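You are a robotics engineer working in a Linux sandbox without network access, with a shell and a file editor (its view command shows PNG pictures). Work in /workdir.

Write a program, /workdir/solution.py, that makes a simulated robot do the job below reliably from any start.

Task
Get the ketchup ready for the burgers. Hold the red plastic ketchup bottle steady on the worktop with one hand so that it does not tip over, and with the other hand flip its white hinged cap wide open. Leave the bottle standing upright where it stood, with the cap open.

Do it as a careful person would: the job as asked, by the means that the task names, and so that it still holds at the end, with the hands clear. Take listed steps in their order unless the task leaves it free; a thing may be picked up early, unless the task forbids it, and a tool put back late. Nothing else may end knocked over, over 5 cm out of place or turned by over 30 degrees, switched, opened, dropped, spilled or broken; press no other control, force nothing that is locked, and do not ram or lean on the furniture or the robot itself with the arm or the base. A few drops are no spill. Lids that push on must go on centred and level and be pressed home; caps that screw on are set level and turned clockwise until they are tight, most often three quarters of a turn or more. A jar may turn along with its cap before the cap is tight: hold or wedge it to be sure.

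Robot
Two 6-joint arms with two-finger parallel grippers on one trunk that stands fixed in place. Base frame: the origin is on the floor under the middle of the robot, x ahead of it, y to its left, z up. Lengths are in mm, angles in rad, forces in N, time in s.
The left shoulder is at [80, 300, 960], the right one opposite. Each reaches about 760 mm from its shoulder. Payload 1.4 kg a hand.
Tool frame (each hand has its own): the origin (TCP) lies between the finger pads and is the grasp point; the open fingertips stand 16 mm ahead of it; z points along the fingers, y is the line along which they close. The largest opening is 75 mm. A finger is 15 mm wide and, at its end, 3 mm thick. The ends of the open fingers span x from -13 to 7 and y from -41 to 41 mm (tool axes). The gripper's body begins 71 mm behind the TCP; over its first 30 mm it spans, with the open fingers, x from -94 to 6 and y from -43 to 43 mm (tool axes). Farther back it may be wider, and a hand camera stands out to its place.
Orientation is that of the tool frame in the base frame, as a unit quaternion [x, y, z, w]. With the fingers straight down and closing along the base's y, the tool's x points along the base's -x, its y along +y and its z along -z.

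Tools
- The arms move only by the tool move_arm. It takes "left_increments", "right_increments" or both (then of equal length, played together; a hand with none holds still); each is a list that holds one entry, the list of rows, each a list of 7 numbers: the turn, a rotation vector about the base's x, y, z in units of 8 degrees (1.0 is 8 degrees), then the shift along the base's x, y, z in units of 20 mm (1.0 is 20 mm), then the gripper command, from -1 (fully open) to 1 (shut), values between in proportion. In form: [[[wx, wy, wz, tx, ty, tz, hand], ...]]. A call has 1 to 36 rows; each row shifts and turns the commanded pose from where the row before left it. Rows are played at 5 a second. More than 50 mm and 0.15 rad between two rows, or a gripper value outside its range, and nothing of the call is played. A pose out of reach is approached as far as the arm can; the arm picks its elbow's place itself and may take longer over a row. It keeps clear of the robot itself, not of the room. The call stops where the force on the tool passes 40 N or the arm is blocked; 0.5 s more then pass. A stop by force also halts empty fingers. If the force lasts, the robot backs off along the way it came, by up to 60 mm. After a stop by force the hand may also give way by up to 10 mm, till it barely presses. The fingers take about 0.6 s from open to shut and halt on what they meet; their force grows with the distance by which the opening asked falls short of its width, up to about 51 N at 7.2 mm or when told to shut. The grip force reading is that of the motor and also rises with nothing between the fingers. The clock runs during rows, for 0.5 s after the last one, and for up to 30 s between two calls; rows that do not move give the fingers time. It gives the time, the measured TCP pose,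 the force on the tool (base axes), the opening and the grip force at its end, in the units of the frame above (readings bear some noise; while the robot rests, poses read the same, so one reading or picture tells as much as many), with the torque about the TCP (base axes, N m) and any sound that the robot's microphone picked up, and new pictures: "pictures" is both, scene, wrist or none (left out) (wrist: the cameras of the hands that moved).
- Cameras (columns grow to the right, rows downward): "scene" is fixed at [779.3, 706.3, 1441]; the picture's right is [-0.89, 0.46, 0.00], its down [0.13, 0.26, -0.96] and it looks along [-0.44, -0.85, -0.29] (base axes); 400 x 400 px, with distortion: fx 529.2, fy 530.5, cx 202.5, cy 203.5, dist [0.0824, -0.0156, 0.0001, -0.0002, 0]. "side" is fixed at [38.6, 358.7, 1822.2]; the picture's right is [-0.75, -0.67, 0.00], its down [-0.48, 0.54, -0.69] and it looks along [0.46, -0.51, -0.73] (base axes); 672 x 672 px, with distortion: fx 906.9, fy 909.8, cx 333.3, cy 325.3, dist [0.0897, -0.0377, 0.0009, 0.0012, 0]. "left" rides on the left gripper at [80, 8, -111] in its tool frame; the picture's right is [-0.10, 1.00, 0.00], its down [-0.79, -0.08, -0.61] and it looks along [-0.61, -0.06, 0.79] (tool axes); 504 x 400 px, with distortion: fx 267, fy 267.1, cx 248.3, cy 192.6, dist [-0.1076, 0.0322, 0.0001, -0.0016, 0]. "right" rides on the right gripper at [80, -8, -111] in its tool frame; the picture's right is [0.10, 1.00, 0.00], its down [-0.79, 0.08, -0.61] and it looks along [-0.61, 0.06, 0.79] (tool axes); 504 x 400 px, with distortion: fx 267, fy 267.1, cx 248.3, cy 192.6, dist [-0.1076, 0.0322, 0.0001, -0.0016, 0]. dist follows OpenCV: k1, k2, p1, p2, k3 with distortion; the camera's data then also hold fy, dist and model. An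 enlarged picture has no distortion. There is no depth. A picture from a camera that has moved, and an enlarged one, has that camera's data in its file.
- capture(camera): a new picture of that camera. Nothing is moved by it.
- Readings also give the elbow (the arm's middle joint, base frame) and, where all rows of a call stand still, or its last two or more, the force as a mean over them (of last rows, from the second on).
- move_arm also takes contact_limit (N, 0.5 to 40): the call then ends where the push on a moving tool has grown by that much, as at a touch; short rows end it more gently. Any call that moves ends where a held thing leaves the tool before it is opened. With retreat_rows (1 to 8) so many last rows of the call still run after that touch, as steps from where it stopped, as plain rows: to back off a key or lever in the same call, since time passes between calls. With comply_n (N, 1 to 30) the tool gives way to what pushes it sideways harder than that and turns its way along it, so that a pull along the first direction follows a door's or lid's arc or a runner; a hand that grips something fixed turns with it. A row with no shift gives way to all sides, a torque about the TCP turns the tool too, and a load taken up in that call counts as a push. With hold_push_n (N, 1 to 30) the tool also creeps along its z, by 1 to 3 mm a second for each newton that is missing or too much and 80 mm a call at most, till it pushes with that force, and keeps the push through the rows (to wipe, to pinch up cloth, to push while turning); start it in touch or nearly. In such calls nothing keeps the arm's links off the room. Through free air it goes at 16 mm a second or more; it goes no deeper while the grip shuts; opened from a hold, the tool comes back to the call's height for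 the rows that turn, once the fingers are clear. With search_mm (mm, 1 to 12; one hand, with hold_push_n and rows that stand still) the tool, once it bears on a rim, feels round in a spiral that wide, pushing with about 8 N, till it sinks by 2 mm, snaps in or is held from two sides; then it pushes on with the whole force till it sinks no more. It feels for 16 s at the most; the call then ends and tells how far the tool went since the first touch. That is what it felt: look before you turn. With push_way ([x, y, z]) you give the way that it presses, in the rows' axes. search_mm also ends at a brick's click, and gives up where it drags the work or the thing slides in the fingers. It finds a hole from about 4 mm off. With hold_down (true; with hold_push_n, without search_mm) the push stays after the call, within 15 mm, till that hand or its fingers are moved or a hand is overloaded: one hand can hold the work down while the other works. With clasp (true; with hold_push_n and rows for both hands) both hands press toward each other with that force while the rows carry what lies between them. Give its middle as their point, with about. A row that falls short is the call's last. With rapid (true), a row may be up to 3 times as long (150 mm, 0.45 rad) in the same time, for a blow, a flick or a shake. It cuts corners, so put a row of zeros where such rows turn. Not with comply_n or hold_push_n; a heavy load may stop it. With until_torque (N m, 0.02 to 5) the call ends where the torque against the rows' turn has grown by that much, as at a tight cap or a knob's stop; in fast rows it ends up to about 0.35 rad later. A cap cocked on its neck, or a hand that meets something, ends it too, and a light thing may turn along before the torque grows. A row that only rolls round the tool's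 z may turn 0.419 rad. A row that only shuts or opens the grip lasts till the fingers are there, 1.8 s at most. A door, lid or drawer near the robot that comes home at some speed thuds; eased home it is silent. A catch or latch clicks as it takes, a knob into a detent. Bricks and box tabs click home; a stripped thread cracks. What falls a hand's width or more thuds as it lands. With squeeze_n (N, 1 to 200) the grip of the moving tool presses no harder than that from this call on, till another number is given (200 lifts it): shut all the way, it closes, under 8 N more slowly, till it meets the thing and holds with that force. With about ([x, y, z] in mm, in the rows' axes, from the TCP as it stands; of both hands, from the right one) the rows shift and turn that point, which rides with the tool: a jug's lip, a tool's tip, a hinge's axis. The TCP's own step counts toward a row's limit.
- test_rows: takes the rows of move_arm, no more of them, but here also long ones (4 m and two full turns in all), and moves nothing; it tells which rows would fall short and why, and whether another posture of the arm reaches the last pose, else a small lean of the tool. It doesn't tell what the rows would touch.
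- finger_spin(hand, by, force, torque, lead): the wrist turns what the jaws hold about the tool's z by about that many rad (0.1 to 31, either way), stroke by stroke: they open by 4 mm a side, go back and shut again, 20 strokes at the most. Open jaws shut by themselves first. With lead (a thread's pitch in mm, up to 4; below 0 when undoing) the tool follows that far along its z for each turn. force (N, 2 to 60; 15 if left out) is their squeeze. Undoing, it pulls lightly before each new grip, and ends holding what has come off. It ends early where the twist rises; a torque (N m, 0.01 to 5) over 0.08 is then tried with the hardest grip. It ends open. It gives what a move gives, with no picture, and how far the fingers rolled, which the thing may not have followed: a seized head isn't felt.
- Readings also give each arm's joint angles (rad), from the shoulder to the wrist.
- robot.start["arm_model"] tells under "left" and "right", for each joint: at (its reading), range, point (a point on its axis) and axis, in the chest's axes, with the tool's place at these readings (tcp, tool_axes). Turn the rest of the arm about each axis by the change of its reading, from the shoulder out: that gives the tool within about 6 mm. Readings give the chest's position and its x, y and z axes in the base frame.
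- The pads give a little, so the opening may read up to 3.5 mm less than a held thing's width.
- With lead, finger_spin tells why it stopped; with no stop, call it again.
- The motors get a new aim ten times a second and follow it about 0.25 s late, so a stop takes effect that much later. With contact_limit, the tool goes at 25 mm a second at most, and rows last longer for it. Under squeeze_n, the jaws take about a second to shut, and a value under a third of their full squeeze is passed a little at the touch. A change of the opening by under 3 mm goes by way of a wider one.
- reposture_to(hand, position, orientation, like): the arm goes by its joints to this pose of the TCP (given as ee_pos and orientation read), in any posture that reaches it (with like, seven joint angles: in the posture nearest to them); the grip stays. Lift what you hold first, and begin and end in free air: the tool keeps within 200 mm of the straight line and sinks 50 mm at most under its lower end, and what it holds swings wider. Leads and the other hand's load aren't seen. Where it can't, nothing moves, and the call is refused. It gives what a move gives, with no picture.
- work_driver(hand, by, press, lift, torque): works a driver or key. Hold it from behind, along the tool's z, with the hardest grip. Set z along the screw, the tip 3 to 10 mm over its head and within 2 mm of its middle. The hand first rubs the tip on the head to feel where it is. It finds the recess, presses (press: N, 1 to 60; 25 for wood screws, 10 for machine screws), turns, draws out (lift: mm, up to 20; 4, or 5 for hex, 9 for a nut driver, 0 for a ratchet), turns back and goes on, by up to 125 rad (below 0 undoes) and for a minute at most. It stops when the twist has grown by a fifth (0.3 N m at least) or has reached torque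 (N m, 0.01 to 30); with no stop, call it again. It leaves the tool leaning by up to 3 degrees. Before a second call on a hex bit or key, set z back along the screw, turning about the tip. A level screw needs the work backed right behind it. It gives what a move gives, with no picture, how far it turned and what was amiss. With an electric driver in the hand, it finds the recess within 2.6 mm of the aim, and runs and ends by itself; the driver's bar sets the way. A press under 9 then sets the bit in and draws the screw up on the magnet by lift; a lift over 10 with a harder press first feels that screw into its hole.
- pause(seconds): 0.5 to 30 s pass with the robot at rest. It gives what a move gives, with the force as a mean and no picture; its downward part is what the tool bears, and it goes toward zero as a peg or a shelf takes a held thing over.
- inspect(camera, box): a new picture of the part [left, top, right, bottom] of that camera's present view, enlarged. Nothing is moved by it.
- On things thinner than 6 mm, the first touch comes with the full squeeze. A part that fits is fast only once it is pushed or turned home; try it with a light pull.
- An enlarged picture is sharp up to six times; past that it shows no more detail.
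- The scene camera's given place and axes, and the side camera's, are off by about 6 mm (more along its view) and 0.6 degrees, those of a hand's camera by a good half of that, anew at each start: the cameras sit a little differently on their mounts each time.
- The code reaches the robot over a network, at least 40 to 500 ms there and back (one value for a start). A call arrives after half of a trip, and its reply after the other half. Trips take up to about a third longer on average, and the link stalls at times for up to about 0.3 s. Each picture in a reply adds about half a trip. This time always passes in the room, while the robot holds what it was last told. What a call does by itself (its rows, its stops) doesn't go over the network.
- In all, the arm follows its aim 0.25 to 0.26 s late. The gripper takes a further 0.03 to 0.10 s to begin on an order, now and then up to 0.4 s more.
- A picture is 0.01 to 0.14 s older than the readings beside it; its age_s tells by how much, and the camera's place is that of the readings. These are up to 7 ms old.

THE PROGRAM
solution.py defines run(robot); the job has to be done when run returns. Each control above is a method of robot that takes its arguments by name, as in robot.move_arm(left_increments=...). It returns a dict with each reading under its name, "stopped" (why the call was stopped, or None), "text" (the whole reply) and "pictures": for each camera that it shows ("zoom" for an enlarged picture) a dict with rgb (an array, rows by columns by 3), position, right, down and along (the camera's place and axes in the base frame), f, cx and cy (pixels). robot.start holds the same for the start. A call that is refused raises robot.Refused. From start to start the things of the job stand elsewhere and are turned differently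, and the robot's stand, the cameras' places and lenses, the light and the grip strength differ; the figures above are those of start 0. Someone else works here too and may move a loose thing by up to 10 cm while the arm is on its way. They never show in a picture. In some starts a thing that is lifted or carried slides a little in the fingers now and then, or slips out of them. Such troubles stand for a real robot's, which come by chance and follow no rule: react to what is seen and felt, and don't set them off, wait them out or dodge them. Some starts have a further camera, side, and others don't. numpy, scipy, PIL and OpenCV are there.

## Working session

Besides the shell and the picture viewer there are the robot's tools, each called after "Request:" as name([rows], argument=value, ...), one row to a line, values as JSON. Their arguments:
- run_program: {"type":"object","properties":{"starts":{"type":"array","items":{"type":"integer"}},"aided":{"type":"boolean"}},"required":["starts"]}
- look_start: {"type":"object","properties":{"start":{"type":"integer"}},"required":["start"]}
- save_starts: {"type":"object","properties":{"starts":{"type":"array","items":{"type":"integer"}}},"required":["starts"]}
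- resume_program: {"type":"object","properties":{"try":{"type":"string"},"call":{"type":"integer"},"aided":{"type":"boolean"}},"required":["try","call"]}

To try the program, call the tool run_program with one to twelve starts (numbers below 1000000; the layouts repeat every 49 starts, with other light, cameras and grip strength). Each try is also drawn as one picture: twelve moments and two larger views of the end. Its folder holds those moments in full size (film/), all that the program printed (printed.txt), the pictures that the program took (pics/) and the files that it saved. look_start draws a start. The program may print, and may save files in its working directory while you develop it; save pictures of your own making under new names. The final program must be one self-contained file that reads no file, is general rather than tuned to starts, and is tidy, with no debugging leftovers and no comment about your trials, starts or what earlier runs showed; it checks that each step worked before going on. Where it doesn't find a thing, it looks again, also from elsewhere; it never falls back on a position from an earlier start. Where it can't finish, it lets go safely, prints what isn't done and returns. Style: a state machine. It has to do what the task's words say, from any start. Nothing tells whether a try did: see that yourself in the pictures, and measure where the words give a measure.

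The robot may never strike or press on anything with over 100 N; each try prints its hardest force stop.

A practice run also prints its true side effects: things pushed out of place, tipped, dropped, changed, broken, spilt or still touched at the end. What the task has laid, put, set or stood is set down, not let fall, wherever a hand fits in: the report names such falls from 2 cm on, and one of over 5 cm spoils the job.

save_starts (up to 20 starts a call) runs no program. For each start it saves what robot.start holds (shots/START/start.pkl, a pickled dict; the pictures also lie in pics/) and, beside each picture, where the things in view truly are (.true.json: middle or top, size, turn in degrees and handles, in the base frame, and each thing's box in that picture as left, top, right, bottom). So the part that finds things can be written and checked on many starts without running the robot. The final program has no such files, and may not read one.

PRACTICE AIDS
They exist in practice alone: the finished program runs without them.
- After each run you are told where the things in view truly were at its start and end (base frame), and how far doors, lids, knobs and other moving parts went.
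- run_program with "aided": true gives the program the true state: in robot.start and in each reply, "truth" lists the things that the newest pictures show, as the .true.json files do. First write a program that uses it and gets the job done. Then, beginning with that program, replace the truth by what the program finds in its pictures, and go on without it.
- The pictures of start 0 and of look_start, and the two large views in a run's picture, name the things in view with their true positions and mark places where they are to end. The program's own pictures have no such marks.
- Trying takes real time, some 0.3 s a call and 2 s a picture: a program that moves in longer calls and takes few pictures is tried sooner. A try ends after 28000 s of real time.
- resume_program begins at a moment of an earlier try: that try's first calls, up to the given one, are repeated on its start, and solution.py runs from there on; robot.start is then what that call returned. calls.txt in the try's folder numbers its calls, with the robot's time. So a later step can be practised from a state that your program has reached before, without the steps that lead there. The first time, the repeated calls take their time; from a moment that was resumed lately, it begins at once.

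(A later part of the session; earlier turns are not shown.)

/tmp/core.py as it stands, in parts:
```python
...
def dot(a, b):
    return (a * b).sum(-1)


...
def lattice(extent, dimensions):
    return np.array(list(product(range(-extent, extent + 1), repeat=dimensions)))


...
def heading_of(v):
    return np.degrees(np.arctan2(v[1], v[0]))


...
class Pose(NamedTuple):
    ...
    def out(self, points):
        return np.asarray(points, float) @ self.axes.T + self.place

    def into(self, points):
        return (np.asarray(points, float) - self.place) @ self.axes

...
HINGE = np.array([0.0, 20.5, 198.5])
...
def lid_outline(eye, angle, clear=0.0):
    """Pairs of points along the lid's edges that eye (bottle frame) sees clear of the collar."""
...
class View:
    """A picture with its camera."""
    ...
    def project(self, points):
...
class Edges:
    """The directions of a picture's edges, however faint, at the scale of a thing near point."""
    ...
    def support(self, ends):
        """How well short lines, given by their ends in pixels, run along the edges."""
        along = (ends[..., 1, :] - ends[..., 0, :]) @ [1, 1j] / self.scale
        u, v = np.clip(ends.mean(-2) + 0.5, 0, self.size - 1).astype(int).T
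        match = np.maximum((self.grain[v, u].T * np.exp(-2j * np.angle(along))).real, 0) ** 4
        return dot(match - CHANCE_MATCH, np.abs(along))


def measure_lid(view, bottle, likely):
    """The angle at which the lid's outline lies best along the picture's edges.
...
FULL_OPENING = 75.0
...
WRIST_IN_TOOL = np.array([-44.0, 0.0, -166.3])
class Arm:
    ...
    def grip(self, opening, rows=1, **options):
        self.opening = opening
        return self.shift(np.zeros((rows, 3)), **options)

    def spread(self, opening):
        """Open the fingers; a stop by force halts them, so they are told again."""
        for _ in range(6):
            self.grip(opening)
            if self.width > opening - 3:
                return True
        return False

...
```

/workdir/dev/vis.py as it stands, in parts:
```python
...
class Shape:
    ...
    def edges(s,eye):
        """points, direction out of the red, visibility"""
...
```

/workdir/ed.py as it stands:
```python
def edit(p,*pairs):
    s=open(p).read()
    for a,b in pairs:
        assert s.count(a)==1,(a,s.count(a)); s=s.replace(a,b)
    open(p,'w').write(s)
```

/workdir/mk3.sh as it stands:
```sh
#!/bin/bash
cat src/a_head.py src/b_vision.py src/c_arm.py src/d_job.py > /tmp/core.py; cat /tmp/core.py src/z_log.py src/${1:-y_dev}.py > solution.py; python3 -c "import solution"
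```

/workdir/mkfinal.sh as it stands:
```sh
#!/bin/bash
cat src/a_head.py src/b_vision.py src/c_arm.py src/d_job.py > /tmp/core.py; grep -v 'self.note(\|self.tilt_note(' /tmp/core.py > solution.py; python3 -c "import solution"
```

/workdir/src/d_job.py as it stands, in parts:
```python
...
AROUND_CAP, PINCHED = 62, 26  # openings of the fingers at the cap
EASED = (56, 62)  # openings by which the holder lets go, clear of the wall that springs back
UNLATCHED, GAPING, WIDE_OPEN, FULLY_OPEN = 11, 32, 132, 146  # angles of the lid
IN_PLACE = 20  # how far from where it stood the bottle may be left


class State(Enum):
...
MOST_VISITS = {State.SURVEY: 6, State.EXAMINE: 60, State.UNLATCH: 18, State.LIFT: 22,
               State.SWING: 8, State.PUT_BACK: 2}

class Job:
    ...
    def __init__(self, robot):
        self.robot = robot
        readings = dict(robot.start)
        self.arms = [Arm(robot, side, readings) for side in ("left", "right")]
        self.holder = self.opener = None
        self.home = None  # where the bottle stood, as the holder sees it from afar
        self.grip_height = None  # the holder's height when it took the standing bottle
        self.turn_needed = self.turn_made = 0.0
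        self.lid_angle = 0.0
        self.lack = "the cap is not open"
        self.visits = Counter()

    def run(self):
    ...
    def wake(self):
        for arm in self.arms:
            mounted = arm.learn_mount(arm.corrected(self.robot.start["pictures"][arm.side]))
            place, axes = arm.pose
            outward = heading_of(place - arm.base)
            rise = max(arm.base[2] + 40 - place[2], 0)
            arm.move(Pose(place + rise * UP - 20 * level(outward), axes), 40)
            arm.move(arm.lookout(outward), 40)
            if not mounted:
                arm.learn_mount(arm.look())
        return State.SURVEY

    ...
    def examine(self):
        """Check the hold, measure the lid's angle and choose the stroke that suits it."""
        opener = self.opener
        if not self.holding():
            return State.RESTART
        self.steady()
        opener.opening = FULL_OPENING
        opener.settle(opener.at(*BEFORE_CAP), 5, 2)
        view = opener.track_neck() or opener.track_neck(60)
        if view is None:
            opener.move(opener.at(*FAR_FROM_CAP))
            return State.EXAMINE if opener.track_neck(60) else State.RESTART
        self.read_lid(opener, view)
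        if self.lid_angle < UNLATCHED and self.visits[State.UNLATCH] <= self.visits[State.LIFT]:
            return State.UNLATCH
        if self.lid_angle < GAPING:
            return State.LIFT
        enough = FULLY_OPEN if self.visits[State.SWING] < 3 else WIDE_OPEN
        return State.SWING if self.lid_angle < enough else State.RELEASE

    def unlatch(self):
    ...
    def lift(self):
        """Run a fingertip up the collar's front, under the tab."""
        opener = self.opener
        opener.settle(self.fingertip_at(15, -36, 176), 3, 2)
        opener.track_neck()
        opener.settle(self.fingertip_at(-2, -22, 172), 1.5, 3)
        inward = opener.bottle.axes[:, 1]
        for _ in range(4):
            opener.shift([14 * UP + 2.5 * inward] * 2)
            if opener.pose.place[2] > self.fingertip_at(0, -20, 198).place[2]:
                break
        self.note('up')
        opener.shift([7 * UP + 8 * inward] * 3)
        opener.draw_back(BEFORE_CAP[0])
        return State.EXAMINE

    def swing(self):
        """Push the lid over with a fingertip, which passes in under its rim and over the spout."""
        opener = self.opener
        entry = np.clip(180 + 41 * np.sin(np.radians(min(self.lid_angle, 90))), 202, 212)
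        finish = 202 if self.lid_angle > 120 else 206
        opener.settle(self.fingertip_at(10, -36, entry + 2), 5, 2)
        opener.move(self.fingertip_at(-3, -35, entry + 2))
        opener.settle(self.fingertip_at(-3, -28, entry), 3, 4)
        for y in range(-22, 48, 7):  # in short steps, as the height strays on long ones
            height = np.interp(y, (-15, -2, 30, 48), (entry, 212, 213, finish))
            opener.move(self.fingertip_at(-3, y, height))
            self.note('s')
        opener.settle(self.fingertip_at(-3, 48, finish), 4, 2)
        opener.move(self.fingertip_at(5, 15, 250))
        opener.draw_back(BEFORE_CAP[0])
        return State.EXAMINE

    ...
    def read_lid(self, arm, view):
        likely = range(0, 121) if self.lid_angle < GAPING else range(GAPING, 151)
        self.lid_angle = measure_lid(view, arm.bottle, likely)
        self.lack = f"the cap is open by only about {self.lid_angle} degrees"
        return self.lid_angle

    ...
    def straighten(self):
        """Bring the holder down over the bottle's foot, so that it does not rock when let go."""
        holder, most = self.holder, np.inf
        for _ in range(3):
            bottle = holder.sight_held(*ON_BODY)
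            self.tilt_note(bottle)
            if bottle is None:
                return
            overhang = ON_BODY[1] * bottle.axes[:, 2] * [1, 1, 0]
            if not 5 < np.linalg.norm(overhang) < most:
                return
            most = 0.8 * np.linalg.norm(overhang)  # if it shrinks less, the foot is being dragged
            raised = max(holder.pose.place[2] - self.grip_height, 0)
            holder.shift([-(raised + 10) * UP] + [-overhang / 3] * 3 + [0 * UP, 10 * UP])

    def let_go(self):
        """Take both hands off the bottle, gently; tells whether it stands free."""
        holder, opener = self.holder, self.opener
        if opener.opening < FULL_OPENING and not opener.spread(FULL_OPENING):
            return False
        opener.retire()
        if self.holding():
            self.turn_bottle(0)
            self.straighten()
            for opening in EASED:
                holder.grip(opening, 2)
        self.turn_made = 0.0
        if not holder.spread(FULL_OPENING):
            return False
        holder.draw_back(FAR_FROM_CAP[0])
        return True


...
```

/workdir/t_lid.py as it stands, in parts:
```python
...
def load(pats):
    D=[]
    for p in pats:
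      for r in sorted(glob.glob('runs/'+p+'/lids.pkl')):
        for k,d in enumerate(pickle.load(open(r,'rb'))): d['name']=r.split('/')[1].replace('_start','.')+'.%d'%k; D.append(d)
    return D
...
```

View /tmp/a.png

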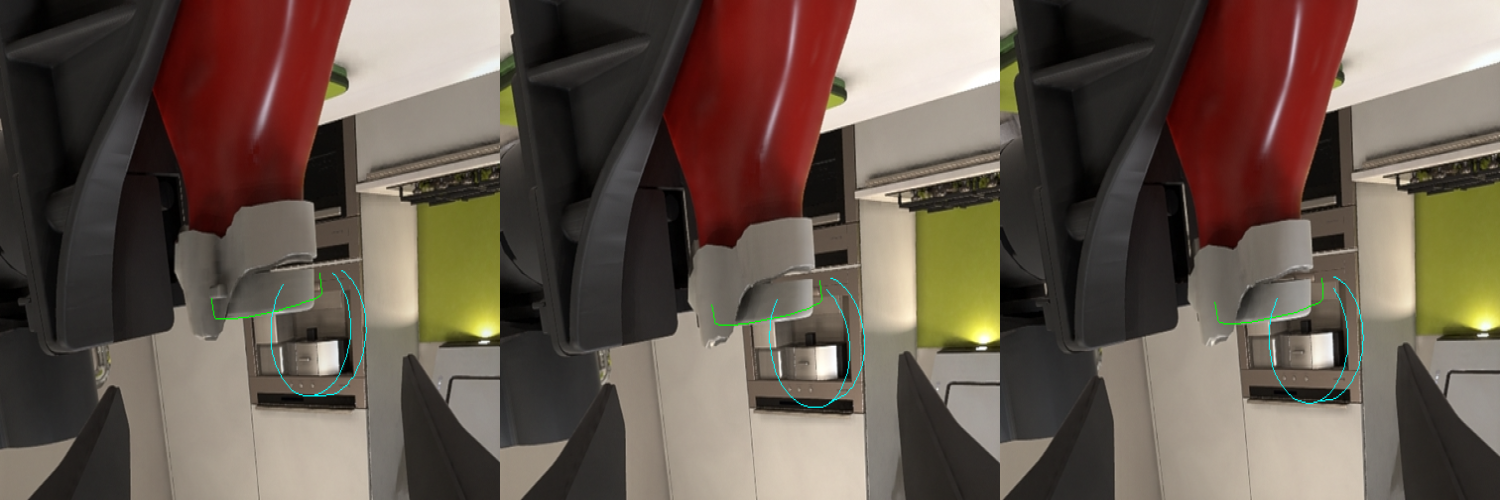

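```bash
cd /workdir; cat > t_lid5.py <<'E'
import sys,glob,pickle,time; sys.path.insert(0,'/tmp')
from core import *
from multiprocessing import Pool
D=[]
for r in sorted(glob.glob('runs/0[4-9]*/lids.pkl')):
    for k,d in enumerate(pickle.load(open(r,'rb'))):
        d['name']=r.split('/')[1].replace('_start','.')+'.%d'%k
        if r>'runs/046': D.append(d)
def one(i):
    d=D[i]; v=View(d['view']); b=Pose(*d['bottle']); edges, shifts = Edges(v, b.out(HINGE)), lattice(6, 2)
    def score(angle, clear):
        ends = v.project(b.out(lid_outline(b.into(v.eye), angle, clear)))
        return np.max(edges.support(ends + edges.scale * shifts[:, None, None])- 0.3 * dot(shifts, shifts))
    return [score(a,4) for a in range(0,151,3)]
with Pool() as p: S=np.array(p.map(one,range(len(D))))
pickle.dump((S,[d['angle'] for d in D],[d['name'] for d in D]),open('/tmp/S.pkl','wb'))
E
python3 t_lid5.py; python3 - <<'E'
import pickle,numpy as np
S,a,n=pickle.load(open('/tmp/S.pkl','rb')); a=np.array(a); A=np.arange(0,151,3)
lo,hi=S[:,A<32].max(1),S[:,A>=32].max(1); d=hi-lo
sh=(a>-.5)&(a<15); op=a>45
print(len(a),sh.sum(),op.sum())
print('shut: hi-lo top',[(n[i],int(lo[i]),int(hi[i])) for i in np.nonzero(sh)[0][np.argsort(-d[sh])][:16]])
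print('open: hi-lo low',[(n[i],int(a[i]),int(lo[i]),int(hi[i])) for i in np.nonzero(op)[0][np.argsort(d[op])][:12]])
print('unlabelled',[(n[i],int(lo[i]),int(hi[i]),int(A[S[i].argmax()])) for i in np.nonzero((a<-.5)&(d>-5)&(d<18))[0]])
print(np.percentile(hi[op],[0,1,5,25,50]),np.percentile(hi[sh],[50,90,99,100]))
E
```

```text
621 177 210
shut: hi-lo top [('077.6067.2', 23, 78), ('077.6067.1', 26, 81), ('077.6067.3', 23, 74), ('077.6067.4', 21, 69), ('077.6067.8', 23, 70), ('077.6067.5', 23, 69), ('077.6067.0', 29, 74), ('077.6067.6', 24, 66), ('077.6067.7', 23, 65), ('078.6067.0', 19, 6), ('067.4020.0', 11, -2), ('078.6065.1', 30, 15), ('054.2014.0', 13, -2), ('046.14.0', 24, 8), ('046.35.4', 16, 0), ('049.17.1', 11, -5)]
open: hi-lo low [('078.6073.1', 53, 12, 16), ('078.6073.2', 135, -3, 5), ('078.6073.3', 124, -2, 6), ('051.2014.6', 120, -11, 0), ('049.20.5', 150, -6, 5), ('051.2014.5', 89, -10, 2), ('078.6073.4', 150, -9, 5), ('054.3058.2', 52, 17, 32), ('049.18.1', 62, 15, 30), ('054.3058.3', 150, -14, 2), ('048.31.3', 150, -1, 18), ('046.4.7', 46, 13, 33)]
unlabelled [('055.4020.4', -4, -6, 9), ('055.4020.5', -11, -5, 81), ('055.4020.6', -6, 9, 147), ('055.4021.1', 27, 36, 33), ('055.4026.1', 36, 36, 33), ('069.4227.2', 21, 32, 33), ('069.5000.5', 59, 73, 36), ('069.5030.3', 46, 52, 33)]
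[-0.45522111  2.75223949 17.94227629 40.83012663 52.92720079] [-14.36104912  -0.50050772  75.70050365  81.11926756]
```

```bash
cd /workdir; rm runs/077_start6067/lids.pkl; python3 - <<'E'
import pickle,glob,numpy as np,sys,re; sys.path.insert(0,'/tmp')
from core import *
L=pickle.load(open('runs/078_start6065/out.pkl','rb')); last=None
for i,(n,kw,r) in enumerate(L):
    for t in r.get('truth') or []:
        if t['name']=='kitchen roll' and (t['centre'],t['yaw'])!=last: last=(t['centre'],t['yaw']); print(i,n,last)
for i,(n,kw,r) in enumerate(L[:48]):
    if 'right_increments' in kw or i==0:
        P=Pose(np.array(r['right_ee_pos']),Rotation.from_quat(r['right_orientation']).as_matrix()); print(i,P.place.round(),int(heading_of(P.axes[:,2])),'wrist',P.out(WRIST_IN_TOOL).round(),'cam',P.out([80,0,-111]).round(),'elb',np.round(r['right_elbow']),any(t['name']=='kitchen roll' for t in r['truth']))
E
ls runs | awk -F'start' '$2%49==38'
```

```text
0 start ([378.0, -417.0, 1025.0], -60.0)
4 move_arm ([364.0, -417.0, 1025.0], -45.0)
0 [ 497. -300. 1036.] 0 wrist [ 455. -298. 1203.] cam [ 373. -300. 1095.] elb [ 172. -300. 1204.] True
3 [ 478. -300. 1033.] 0 wrist [ 438. -298. 1200.] cam [ 355. -300. 1093.] elb [ 155. -300. 1214.] True
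4 [ 276. -300. 1096.] 0 wrist [ 163. -301. 1225.] cam [ 140. -301. 1091.] elb [-116. -300. 1138.] True
9 [ 238. -184. 1088.] 32 wrist [ 146. -244. 1220.] cam [ 122. -258. 1087.] elb [ -89. -395. 1136.] True
12 [ 364. -140. 1089.] 57 wrist [ 300. -247. 1208.] cam [ 286. -251. 1073.] elb [ 1.000e+00 -3.110e+02  1.209e+03] True
14 [ 494.  -95. 1104.] 80 wrist [ 473. -236. 1199.] cam [ 470. -224. 1064.] elb [ 179. -280. 1204.] True
16 [ 490.  -96. 1157.] 80 wrist [ 467. -238. 1251.] cam [ 466. -225. 1116.] elb [ 192. -282. 1198.] True
36 [ 496.  -72. 1127.] 80 wrist [ 476. -214. 1222.] cam [ 470. -201. 1087.] elb [ 186. -271. 1202.] True
37 [ 494.  -71. 1133.] 80 wrist [ 472. -212. 1229.] cam [ 468. -200. 1093.] elb [ 183. -273. 1200.] True
40 [ 496.  -54. 1097.] 80 wrist [ 474. -195. 1192.] cam [ 472. -182. 1057.] elb [ 176. -269. 1205.] True
41 [ 497.  -53. 1096.] 80 wrist [ 474. -195. 1191.] cam [ 472. -182. 1056.] elb [ 176. -269. 1205.] True
44 [ 503.   -7. 1090.] 80 wrist [ 481. -149. 1186.] cam [ 477. -136. 1051.] elb [ 186. -255. 1196.] True
45 [ 508.   -6. 1090.] 80 wrist [ 485. -147. 1185.] cam [ 482. -134. 1050.] elb [ 194. -251. 1196.] True
46 [ 485.  -15. 1099.] 84 wrist [ 483. -150. 1205.] cam [ 453. -145. 1073.] elb [ 208. -248. 1187.] True
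47 [ 509.   -6. 1148.] 79 wrist [ 486. -147. 1244.] cam [ 483. -135. 1109.] elb [ 214. -247. 1181.] True
033_start38
034_start38
036_start38
039_start38
041_start38
042_start38
047_start38
077_start6065
078_start6065
```

```bash
cd /workdir; python3 - <<'E'
import json,glob,numpy as np,collections
C=collections.defaultdict(set)
for f in glob.glob('runs/07[4-7]*/pics/000_right.json'):
    d=json.load(open(f)); p=np.array(d['position'])+[124,0,-60] if 0 else np.array(d['position'])
    C[tuple((np.round(p[[0,2]]/25)*25).astype(int).tolist())].add(int(f.split('start')[1][:4])%49)
for k in sorted(C): print(k,sorted(C[k]))
import pickle
r=pickle.load(open('runs/078_start6065/out.pkl','rb'))[0][2]; print(r['right_orientation'],r['right_joint angles'],r['pictures']['right']['position'],[j['range'] for j in r['arm_model']['right']['joints']] if 'joints' in r['arm_model']['right'] else list(r['arm_model']['right']))
E
```

```text
(150, 1150) [5, 10, 20, 34, 37, 41]
(225, 1000) [0, 1, 2, 3, 4, 6, 7, 8, 9, 11, 12, 14, 15, 16, 17, 18, 19, 21, 22, 23, 24, 26, 27, 28, 29, 30, 31, 32, 33, 35, 36, 39, 40, 42, 43, 44, 45, 46, 47]
(325, 1000) [13, 25]
(375, 1100) [38]
[-0.004, 0.969, -0.004, 0.249] [0.003, 0.368, 0.0, 1.197, 1.073, 1.578, -0.005] [ 374.  -307.8 1094.3] ['at', 'range', 'point', 'axis', 'slides', 'tcp', 'tool_axes']
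```

```bash
cd /workdir; python3 - <<'E'
from ed import edit
edit('src/d_job.py',
('''EASED = (56, 62)  # openings by which the holder lets go, clear of the wall that springs back
''',''),
('''IN_PLACE = 20  # how far from where it stood the bottle may be left
''','''IN_PLACE = 20  # how far from where it stood the bottle may be left
SAFE_OVERHANG = 14  # of the grip over the foot; the bottle rights itself from that much
'''),
('''State.SWING: 8,''','''State.SWING: 14,'''),
('''        self.lid_angle = 0.0
''','''        self.lid_angle = 0.0
        self.likely_angles = range(GAPING)  # where the lid is expected after the last stroke
        self.swings = 0  # since the last pinch
'''),
('''rise = max(arm.base[2] + 40 - place[2], 0)''','''rise = max(arm.base[2] + 40 - place[2], 60)'''),
('''        enough = FULLY_OPEN if self.visits[State.SWING] < 3 else WIDE_OPEN
        return State.SWING if self.lid_angle < enough else State.RELEASE
''','''        if self.swings < 3:
            return State.SWING if self.lid_angle < FULLY_OPEN else State.RELEASE
        if self.lid_angle < SWUNG:  # an outline that no swing moves belongs to the background
            return State.UNLATCH
        return State.SWING if self.lid_angle < WIDE_OPEN else State.RELEASE
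'''),
('''UNLATCHED, GAPING, WIDE_OPEN, FULLY_OPEN = 11, 32, 132, 146''','''UNLATCHED, GAPING, SWUNG, WIDE_OPEN, FULLY_OPEN = 11, 32, 121, 132, 146'''),
('''        opener = self.opener
        pitch = next(''','''        opener = self.opener
        self.likely_angles, self.swings = range(SWUNG), 0
        pitch = next('''),
('''        """Run a fingertip up the collar's front, under the tab."""
        opener = self.opener
''','''        """Run a fingertip up the collar's front, under the tab."""
        opener = self.opener
        self.likely_angles = range(SWUNG)
'''),
('''        opener = self.opener
        entry = ''','''        opener = self.opener
        self.likely_angles, self.swings = range(GAPING, 180), self.swings + 1
        entry = '''),
('''self.lid_angle > 120 else''','''self.lid_angle > SWUNG else'''),
('''        likely = range(0, 121) if self.lid_angle < GAPING else range(GAPING, 151)
        self.lid_angle = measure_lid(view, arm.bottle, likely)
''','''        self.lid_angle = measure_lid(view, arm.bottle, self.likely_angles)
'''),
('''if not 5 < np.linalg.norm(overhang) < most''','''if not SAFE_OVERHANG < np.linalg.norm(overhang) < most'''),
('''so that it does not rock when let go''','''so that it does not tip when let go'''),
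('''            for opening in EASED:
                holder.grip(opening, 2)
''',''),
('''"""Take both hands off the bottle, gently; tells whether it stands free."""''','''"""Take both hands off the bottle; tells whether their fingers came open."""'''),
('''        if not holder.spread(FULL_OPENING):
            return False
''','''        if not holder.spread(FULL_OPENING):  # at once, as the soft wall catches on a slow finger
            return False
'''))
E
./mk3.sh y_dev
```

```text
(no output)
```

Request:
run_program(starts=[6114,6116,6122,6075,6086,6099,6109,6165], aided=true)

```text
start 6114: the program ran to its end; ended at 111 s after 114 calls; force stops 0; side effects: none; picture: runs/099_start6114/film.png
truly, at the start (base frame, mm): tomato ketchup bottle middle [505.0, -4.0, 1008.0], turned 141.0 degrees; tomato ketchup bottle flip lid middle [505.0, -4.0, 1110.0], turned to -0.0 degrees (shut 0.0, open 150.0); kitchen roll middle [378.0, -417.0, 1025.0], turned -60.0 degrees; mayonnaise tub middle [778.0, -197.0, 946.0], turned -90.0 degrees; pale chopping board middle [791.0, -268.0, 911.0], turned -89.0 degrees; chopping board middle [795.0, -271.0, 920.0], turned -88.0 degrees; bun top middle [631.0, 282.0, 931.0]; tap spout middle [709.0, -535.0, 1183.0], turned to 0.0 degrees (shut -35.0, open 35.0); serving platter middle [632.0, 225.0, 920.0], turned -90.0 degrees; bun top middle [631.0, 169.0, 931.0]; tongs middle [568.0, 566.0, 925.0], turned 92.0 degrees; dish brush middle [350.0, -625.0, 930.0], turned -78.0 degrees
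truly, at the end (base frame, mm): tomato ketchup bottle middle [508.0, -2.0, 1010.0]; tomato ketchup bottle flip lid middle [483.0, -32.0, 1113.0], turned to 150.0 degrees (shut 0.0, open 150.0); kitchen roll middle [377.0, -417.0, 1025.0], turned -59.0 degrees; bun top middle [631.0, 169.0, 931.0]; serving platter middle [632.0, 225.0, 920.0], turned -90.0 degrees; bun top middle [631.0, 282.0, 931.0]
truly, parts that move: tomato ketchup bottle flip lid turns from 0 (shut) to 150 (open) degrees: -0 at the start, -0 to 150 on the way, 150 at the end; tap spout turns from -35 (shut) to 35 (open) degrees: 0 at the start, 0 to 0 on the way, 0 at the end
left -50 -100 20: 65 100 81 87 78 58 turn -47/-50 ;
LID 0/0 fit 85 [9,-2,117] 21N  H20 [-3,2,179];  [-9,3,243];
LID 1/3 fit 85 [10,-2,116] 22N  up [-1,22,214];
LID 20/21 fit 84 [10,-1,117] 21N  up [-4,23,215];
LID 85/87 fit 92 [10,-1,115] 20N 17 9 13 13 11 11 15 13 12 11 tip [6,49,215] [10,-1,116]
LID 150/147 fit 86 [10,-1,116] 19N  turn 48/47 ; tilt [1,0]/ [0,1] 48; 75 away [9,0,-2] [3,2,2];
LID 150/150 fit 86 [84,-6,185] 0N Done: the bottle stands in place, its cap about 150 degrees open.

start 6116: the program ran to its end; ended at 106 s after 85 calls; force stops 0; side effects: none; picture: runs/099_start6116/film.png
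truly, at the start (base frame, mm): tomato ketchup bottle middle [542.0, 142.0, 1008.0], turned -114.0 degrees; tomato ketchup bottle flip lid middle [542.0, 142.0, 1110.0], turned to -0.0 degrees (shut 0.0, open 150.0); kitchen roll middle [528.0, -417.0, 1025.0], turned -60.0 degrees; dish brush middle [500.0, -625.0, 930.0], turned -78.0 degrees
truly, at the end (base frame, mm): tomato ketchup bottle middle [554.0, 142.0, 1010.0]; tomato ketchup bottle flip lid middle [590.0, 124.0, 1113.0], turned to 150.0 degrees (shut 0.0, open 150.0); kitchen roll middle [528.0, -417.0, 1025.0], turned -60.0 degrees
truly, parts that move: tomato ketchup bottle flip lid turns from 0 (shut) to 150 (open) degrees: -0 at the start, -0 to 150 on the way, 150 at the end
right 30 -40 20: 75 83 84 81 65 56 turn 31/30 ;
LID -0/0 fit 43 [6,-5,117] 22N  H20 [-2,-1,178];  [1,3,247];
LID 42/39 fit 84 [6,-5,117] 22N 7 5 14 16 7 12 11 12 10 10 tip [2,48,207] [6,-4,116]
LID 150/150 fit 82 [7,-3,116] 17N  turn -32/-31 ; tilt [3,-2]/ [1,-3] 49; 73 away [13,3,-2] [12,0,2];
LID 150/150 fit 75 [85,2,186] 0N Done: the bottle stands in place, its cap about 150 degrees open.

start 6122: the program ran to its end; ended at 200 s after 174 calls; force stops 3, the hardest at 40 N; side effects: none; picture: runs/099_start6122/film.png
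truly, at the start (base frame, mm): tomato ketchup bottle middle [599.0, 156.0, 1008.0], turned -146.0 degrees; tomato ketchup bottle flip lid middle [599.0, 156.0, 1110.0], turned to -0.0 degrees (shut 0.0, open 150.0); kitchen roll middle [528.0, -417.0, 1025.0], turned -60.0 degrees; dish brush middle [500.0, -625.0, 930.0], turned -78.0 degrees
truly, at the end (base frame, mm): tomato ketchup bottle middle [600.0, 145.0, 1010.0]; tomato ketchup bottle flip lid middle [619.0, 110.0, 1113.0], turned to 150.0 degrees (shut 0.0, open 150.0); kitchen roll middle [528.0, -417.0, 1025.0], turned -60.0 degrees
truly, parts that move: tomato ketchup bottle flip lid turns from 0 (shut) to 150 (open) degrees: -0 at the start, -0 to 150 on the way, 150 at the end
right 45 -30 10: 96 87 87 95 86 53 turn 45/45 ;
LID 0/0 fit 57 [6,-7,116] 22N  H20 [-3,-2,180]; F!   [36,-9,216];
LID 0/0 fit 56 [4,-5,114] 20N  up [-39,-3,233];
LID 0/0 fit 54 [7,-4,114] 20N  H20 [-5,-8,171]; F!   [-3,-16,204];
LID 0/3 fit 71 [9,0,114] 18N  up [-35,-3,244];
LID 0/6 fit 68 [10,2,116] 17N  H20 [-6,-12,182]; F!   [3,-16,205];
LID 20/21 fit 71 [8,1,117] 17N  up [-38,-5,233];
LID 68/69 fit 61 [8,1,118] 18N 12 12 12 12 12 14 12 11 11 14 tip [2,50,214] [7,0,117]
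LID 150/153 fit 65 [7,0,117] 17N  turn -46/-45 ; tilt [6,-3]/ [5,-3] 45; 78 away [21,-7,-5] [17,-11,2]; 69 46 tilt [2,1]/ [3,0] 46; 80 away [4,-7,-1] [1,-11,2];
LID 150/153 fit 77 [92,-4,181] 0N Done: the bottle stands in place, its cap about 153 degrees open.

start 6075: the program ran to its end; ended at 154 s after 109 calls; force stops 0; side effects: none; picture: runs/099_start6075/film.png
truly, at the start (base frame, mm): tomato ketchup bottle middle [486.0, 15.0, 1008.0], turned 31.0 degrees; tomato ketchup bottle flip lid middle [486.0, 15.0, 1110.0], turned to -0.0 degrees (shut 0.0, open 150.0); kitchen roll middle [378.0, -417.0, 1025.0], turned -60.0 degrees; mayonnaise tub middle [778.0, -197.0, 946.0], turned -90.0 degrees; chopping board middle [795.0, -271.0, 920.0], turned -88.0 degrees; pale chopping board middle [791.0, -268.0, 911.0], turned -89.0 degrees; tap lever middle [604.0, -595.0, 965.0], turned to -0.0 degrees (shut 0.0, open 50.0); tap spout middle [709.0, -535.0, 1183.0], turned to 0.0 degrees (shut -35.0, open 35.0); tongs middle [568.0, 566.0, 925.0], turned 92.0 degrees; dish brush middle [350.0, -625.0, 930.0], turned -78.0 degrees; sponge middle [500.0, -680.0, 926.0]; bun top middle [631.0, 282.0, 931.0]
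truly, at the end (base frame, mm): tomato ketchup bottle middle [475.0, 22.0, 1010.0]; tomato ketchup bottle flip lid middle [452.0, 54.0, 1113.0], turned to 150.0 degrees (shut 0.0, open 150.0); kitchen roll middle [378.0, -417.0, 1025.0], turned -60.0 degrees; bun top middle [631.0, 169.0, 931.0]; serving platter middle [632.0, 225.0, 920.0], turned -90.0 degrees; bun top middle [631.0, 282.0, 931.0]
truly, parts that move: tomato ketchup bottle flip lid turns from 0 (shut) to 150 (open) degrees: -0 at the start, -0 to 150 on the way, 150 at the end; tap lever turns from 0 (shut) to 50 (open) degrees: -0 at the start, -0 to -0 on the way, -0 at the end; tap spout turns from -35 (shut) to 35 (open) degrees: 0 at the start, 0 to 0 on the way, 0 at the end
right 60 100 20: 88 96 96 92 82 56 turn 54/60 ;
LID -0/0 fit 81 [-11,-7,118] 21N  H20 [3,0,180];  [-1,5,241];
LID 60/60 fit 89 [-11,-8,119] 17N 20 8 12 11 14 14 9 12 11 11 tip [-4,47,214] [-11,-7,120]
LID 150/153 fit 94 [-9,-4,119] 17N  turn -52/-54 ; tilt [2,-6]/ [3,-5] 51; 92 away [-14,16,-1] [-15,14,2]; 81 58 tilt [0,-2]/ [1,-2] 49; 87 away [-6,10,-2] [-11,7,2];
LID 150/150 fit 78 [-93,-3,180] 0N Done: the bottle stands in place, its cap about 150 degrees open.

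start 6086: the program ran to its end; ended at 92 s after 85 calls; force stops 0; side effects: none; picture: runs/099_start6086/film.png
truly, at the start (base frame, mm): tomato ketchup bottle middle [443.0, -111.0, 1008.0], turned -156.0 degrees; tomato ketchup bottle flip lid middle [443.0, -111.0, 1110.0], turned to -0.0 degrees (shut 0.0, open 150.0); kitchen roll middle [428.0, -417.0, 1025.0], turned -60.0 degrees; dish brush middle [400.0, -625.0, 930.0], turned -78.0 degrees; bun top middle [681.0, 282.0, 931.0]; washing-up liquid middle [410.0, -800.0, 979.0], turned -90.0 degrees; serving platter middle [682.0, 225.0, 920.0], turned -90.0 degrees; washing-up liquid pump middle [420.0, -800.0, 1079.0], slid to -0.0 (shut 0.0, open 13.0); sponge middle [550.0, -680.0, 926.0]; bun top middle [681.0, 169.0, 931.0]; tongs middle [618.0, 566.0, 925.0], turned 92.0 degrees; tap lever middle [654.0, -595.0, 965.0], turned to -0.0 degrees (shut 0.0, open 50.0)
truly, at the end (base frame, mm): tomato ketchup bottle middle [440.0, -112.0, 1010.0]; tomato ketchup bottle flip lid middle [453.0, -149.0, 1113.0], turned to 150.0 degrees (shut 0.0, open 150.0); kitchen roll middle [428.0, -417.0, 1025.0], turned -60.0 degrees
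truly, parts that move: tomato ketchup bottle flip lid turns from 0 (shut) to 150 (open) degrees: -0 at the start, -0 to 150 on the way, 150 at the end; washing-up liquid pump slides from 0 (shut) to 13 (open) mm: -0 at the start, -0 to -0 on the way, -0 at the end; tap lever turns from 0 (shut) to 50 (open) degrees: -0 at the start, -0 to -0 on the way, -0 at the end
right 40 -60 0: 73 95 97 89 85 60 turn 44/40 ;
LID -0/3 fit 72 [7,-6,116] 21N  H20 [-2,-1,178];  [-1,4,231];
LID 68/66 fit 57 [11,10,115] 18N 12 12 11 12 12 11 12 12 12 12 tip [3,48,215] [11,9,115]
LID 150/153 fit 62 [10,2,114] 18N  turn -43/-44 ; tilt [0,1]/ [3,1] 28; 77 away [-1,1,1] [-3,-1,2];
LID 150/150 fit 88 [95,-1,184] 0N Done: the bottle stands in place, its cap about 150 degrees open.

start 6099: the program ran to its end; ended at 98 s after 100 calls; force stops 0; side effects: none; picture: runs/099_start6099/film.png
truly, at the start (base frame, mm): tomato ketchup bottle middle [520.0, 55.0, 1008.0], turned 1.0 degrees; tomato ketchup bottle flip lid middle [520.0, 55.0, 1110.0], turned to -0.0 degrees (shut 0.0, open 150.0); kitchen roll middle [478.0, -417.0, 1025.0], turned -60.0 degrees; dish brush middle [450.0, -625.0, 930.0], turned -78.0 degrees; bun top middle [731.0, 282.0, 931.0]; serving platter middle [732.0, 225.0, 920.0], turned -90.0 degrees; tongs middle [668.0, 566.0, 925.0], turned 92.0 degrees; bun top middle [731.0, 169.0, 931.0]
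truly, at the end (base frame, mm): tomato ketchup bottle middle [521.0, 56.0, 1010.0]; tomato ketchup bottle flip lid middle [522.0, 96.0, 1113.0], turned to 150.0 degrees (shut 0.0, open 150.0); kitchen roll middle [478.0, -417.0, 1025.0], turned -60.0 degrees
truly, parts that move: tomato ketchup bottle flip lid turns from 0 (shut) to 150 (open) degrees: -0 at the start, -0 to 150 on the way, 150 at the end
left -65 50 0: 91 87 84 72 77 61 turn -67/-65 ;
LID -0/3 fit 68 [-5,-10,116] 21N  H20 [1,-1,180];  [-1,3,250];
LID 0/6 fit 63 [-9,2,116] 18N  up [34,9,236];
LID 39/42 fit 93 [-9,2,117] 17N 9 6 11 11 12 12 12 12 12 12 tip [-1,52,217] [-9,1,117]
LID 150/150 fit 93 [-9,1,117] 18N  turn 65/67 ; tilt [0,-2]/ [1,-2] 49; 64 away [3,1,0] [1,1,2];
LID 150/150 fit 96 [-93,-3,184] 0N Done: the bottle stands in place, its cap about 150 degrees open.

start 6109: the program ran to its end; ended at 105 s after 98 calls; force stops 0; side effects: none; picture: runs/099_start6109/film.png
truly, at the start (base frame, mm): tomato ketchup bottle middle [561.0, 7.0, 1008.0], turned -129.0 degrees; tomato ketchup bottle flip lid middle [561.0, 7.0, 1110.0], turned to -0.0 degrees (shut 0.0, open 150.0); kitchen roll middle [478.0, -417.0, 1025.0], turned -60.0 degrees; dish brush middle [450.0, -625.0, 930.0], turned -78.0 degrees; bun top middle [731.0, 282.0, 931.0]; serving platter middle [732.0, 225.0, 920.0], turned -90.0 degrees; tongs middle [668.0, 566.0, 925.0], turned 92.0 degrees; bun top middle [731.0, 169.0, 931.0]
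truly, at the end (base frame, mm): tomato ketchup bottle middle [572.0, 2.0, 1010.0]; tomato ketchup bottle flip lid middle [599.0, -27.0, 1113.0], turned to 150.0 degrees (shut 0.0, open 150.0); kitchen roll middle [478.0, -417.0, 1025.0], turned -60.0 degrees
truly, parts that move: tomato ketchup bottle flip lid turns from 0 (shut) to 150 (open) degrees: -0 at the start, -0 to 150 on the way, 150 at the end
right 35 -60 0: 85 91 97 86 75 67 turn 37/35 ;
LID 0/3 fit 63 [6,-7,117] 20N  H20 [-4,0,180];  [-1,0,237];
LID 29/30 fit 86 [4,-7,118] 20N  up [-29,16,235];
LID 46/45 fit 83 [7,-2,117] 17N 6 11 10 11 12 12 13 12 11 9 tip [1,50,213] [10,-1,116]
LID 150/156 fit 83 [10,0,116] 16N  turn -39/-37 ; tilt [2,-1]/ [0,-1] 51; 85 away [14,-3,-3] [11,-5,2];
LID 150/150 fit 84 [93,2,180] 0N Done: the bottle stands in place, its cap about 150 degrees open.

start 6165: the program ran to its end; ended at 87 s after 88 calls; force stops 1, the hardest at 40 N; side effects: none; picture: runs/099_start6165/film.png
truly, at the start (base frame, mm): tomato ketchup bottle middle [542.0, 142.0, 1008.0], turned -114.0 degrees; tomato ketchup bottle flip lid middle [542.0, 142.0, 1110.0], turned to -0.0 degrees (shut 0.0, open 150.0); kitchen roll middle [528.0, -417.0, 1025.0], turned -60.0 degrees; dish brush middle [500.0, -625.0, 930.0], turned -78.0 degrees
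truly, at the end (base frame, mm): tomato ketchup bottle middle [552.0, 137.0, 1010.0]; tomato ketchup bottle flip lid middle [588.0, 119.0, 1113.0], turned to 150.0 degrees (shut 0.0, open 150.0); kitchen roll middle [528.0, -417.0, 1025.0], turned -60.0 degrees
truly, parts that move: tomato ketchup bottle flip lid turns from 0 (shut) to 150 (open) degrees: -0 at the start, -0 to 150 on the way, 150 at the end
right 30 -40 20: 71 86 85 81 54 40 turn 31/30 ;
LID 0/0 fit 48 [7,-2,118] 23N  H20 [-2,-1,179]; F!   [3,-2,225];
LID 46/42 fit 77 [6,-2,117] 17N 9 7 10 12 12 9 15 12 12 13 tip [1,52,219] [6,-3,117]
LID 150/150 fit 78 [8,-2,117] 17N  turn -31/-31 ; tilt [2,-3]/ [0,-3] 46; 75 away [13,-2,-2] [10,-5,2];
LID 150/150 fit 75 [86,3,183] 0N Done: the bottle stands in place, its cap about 150 degrees open.
```

```bash
cd /workdir; ./mkfinal.sh; cp solution.py dev/solution_v4.py; cp -r src dev/src_v4; awk 'length>100' solution.py; grep -n "note\|pickle\|open(\|truth\|EASED" solution.py; wc -l solution.py; md5sum solution.py
```

```text
994 solution.py
139be22bb248ea679e61035da72540cf  solution.py
```

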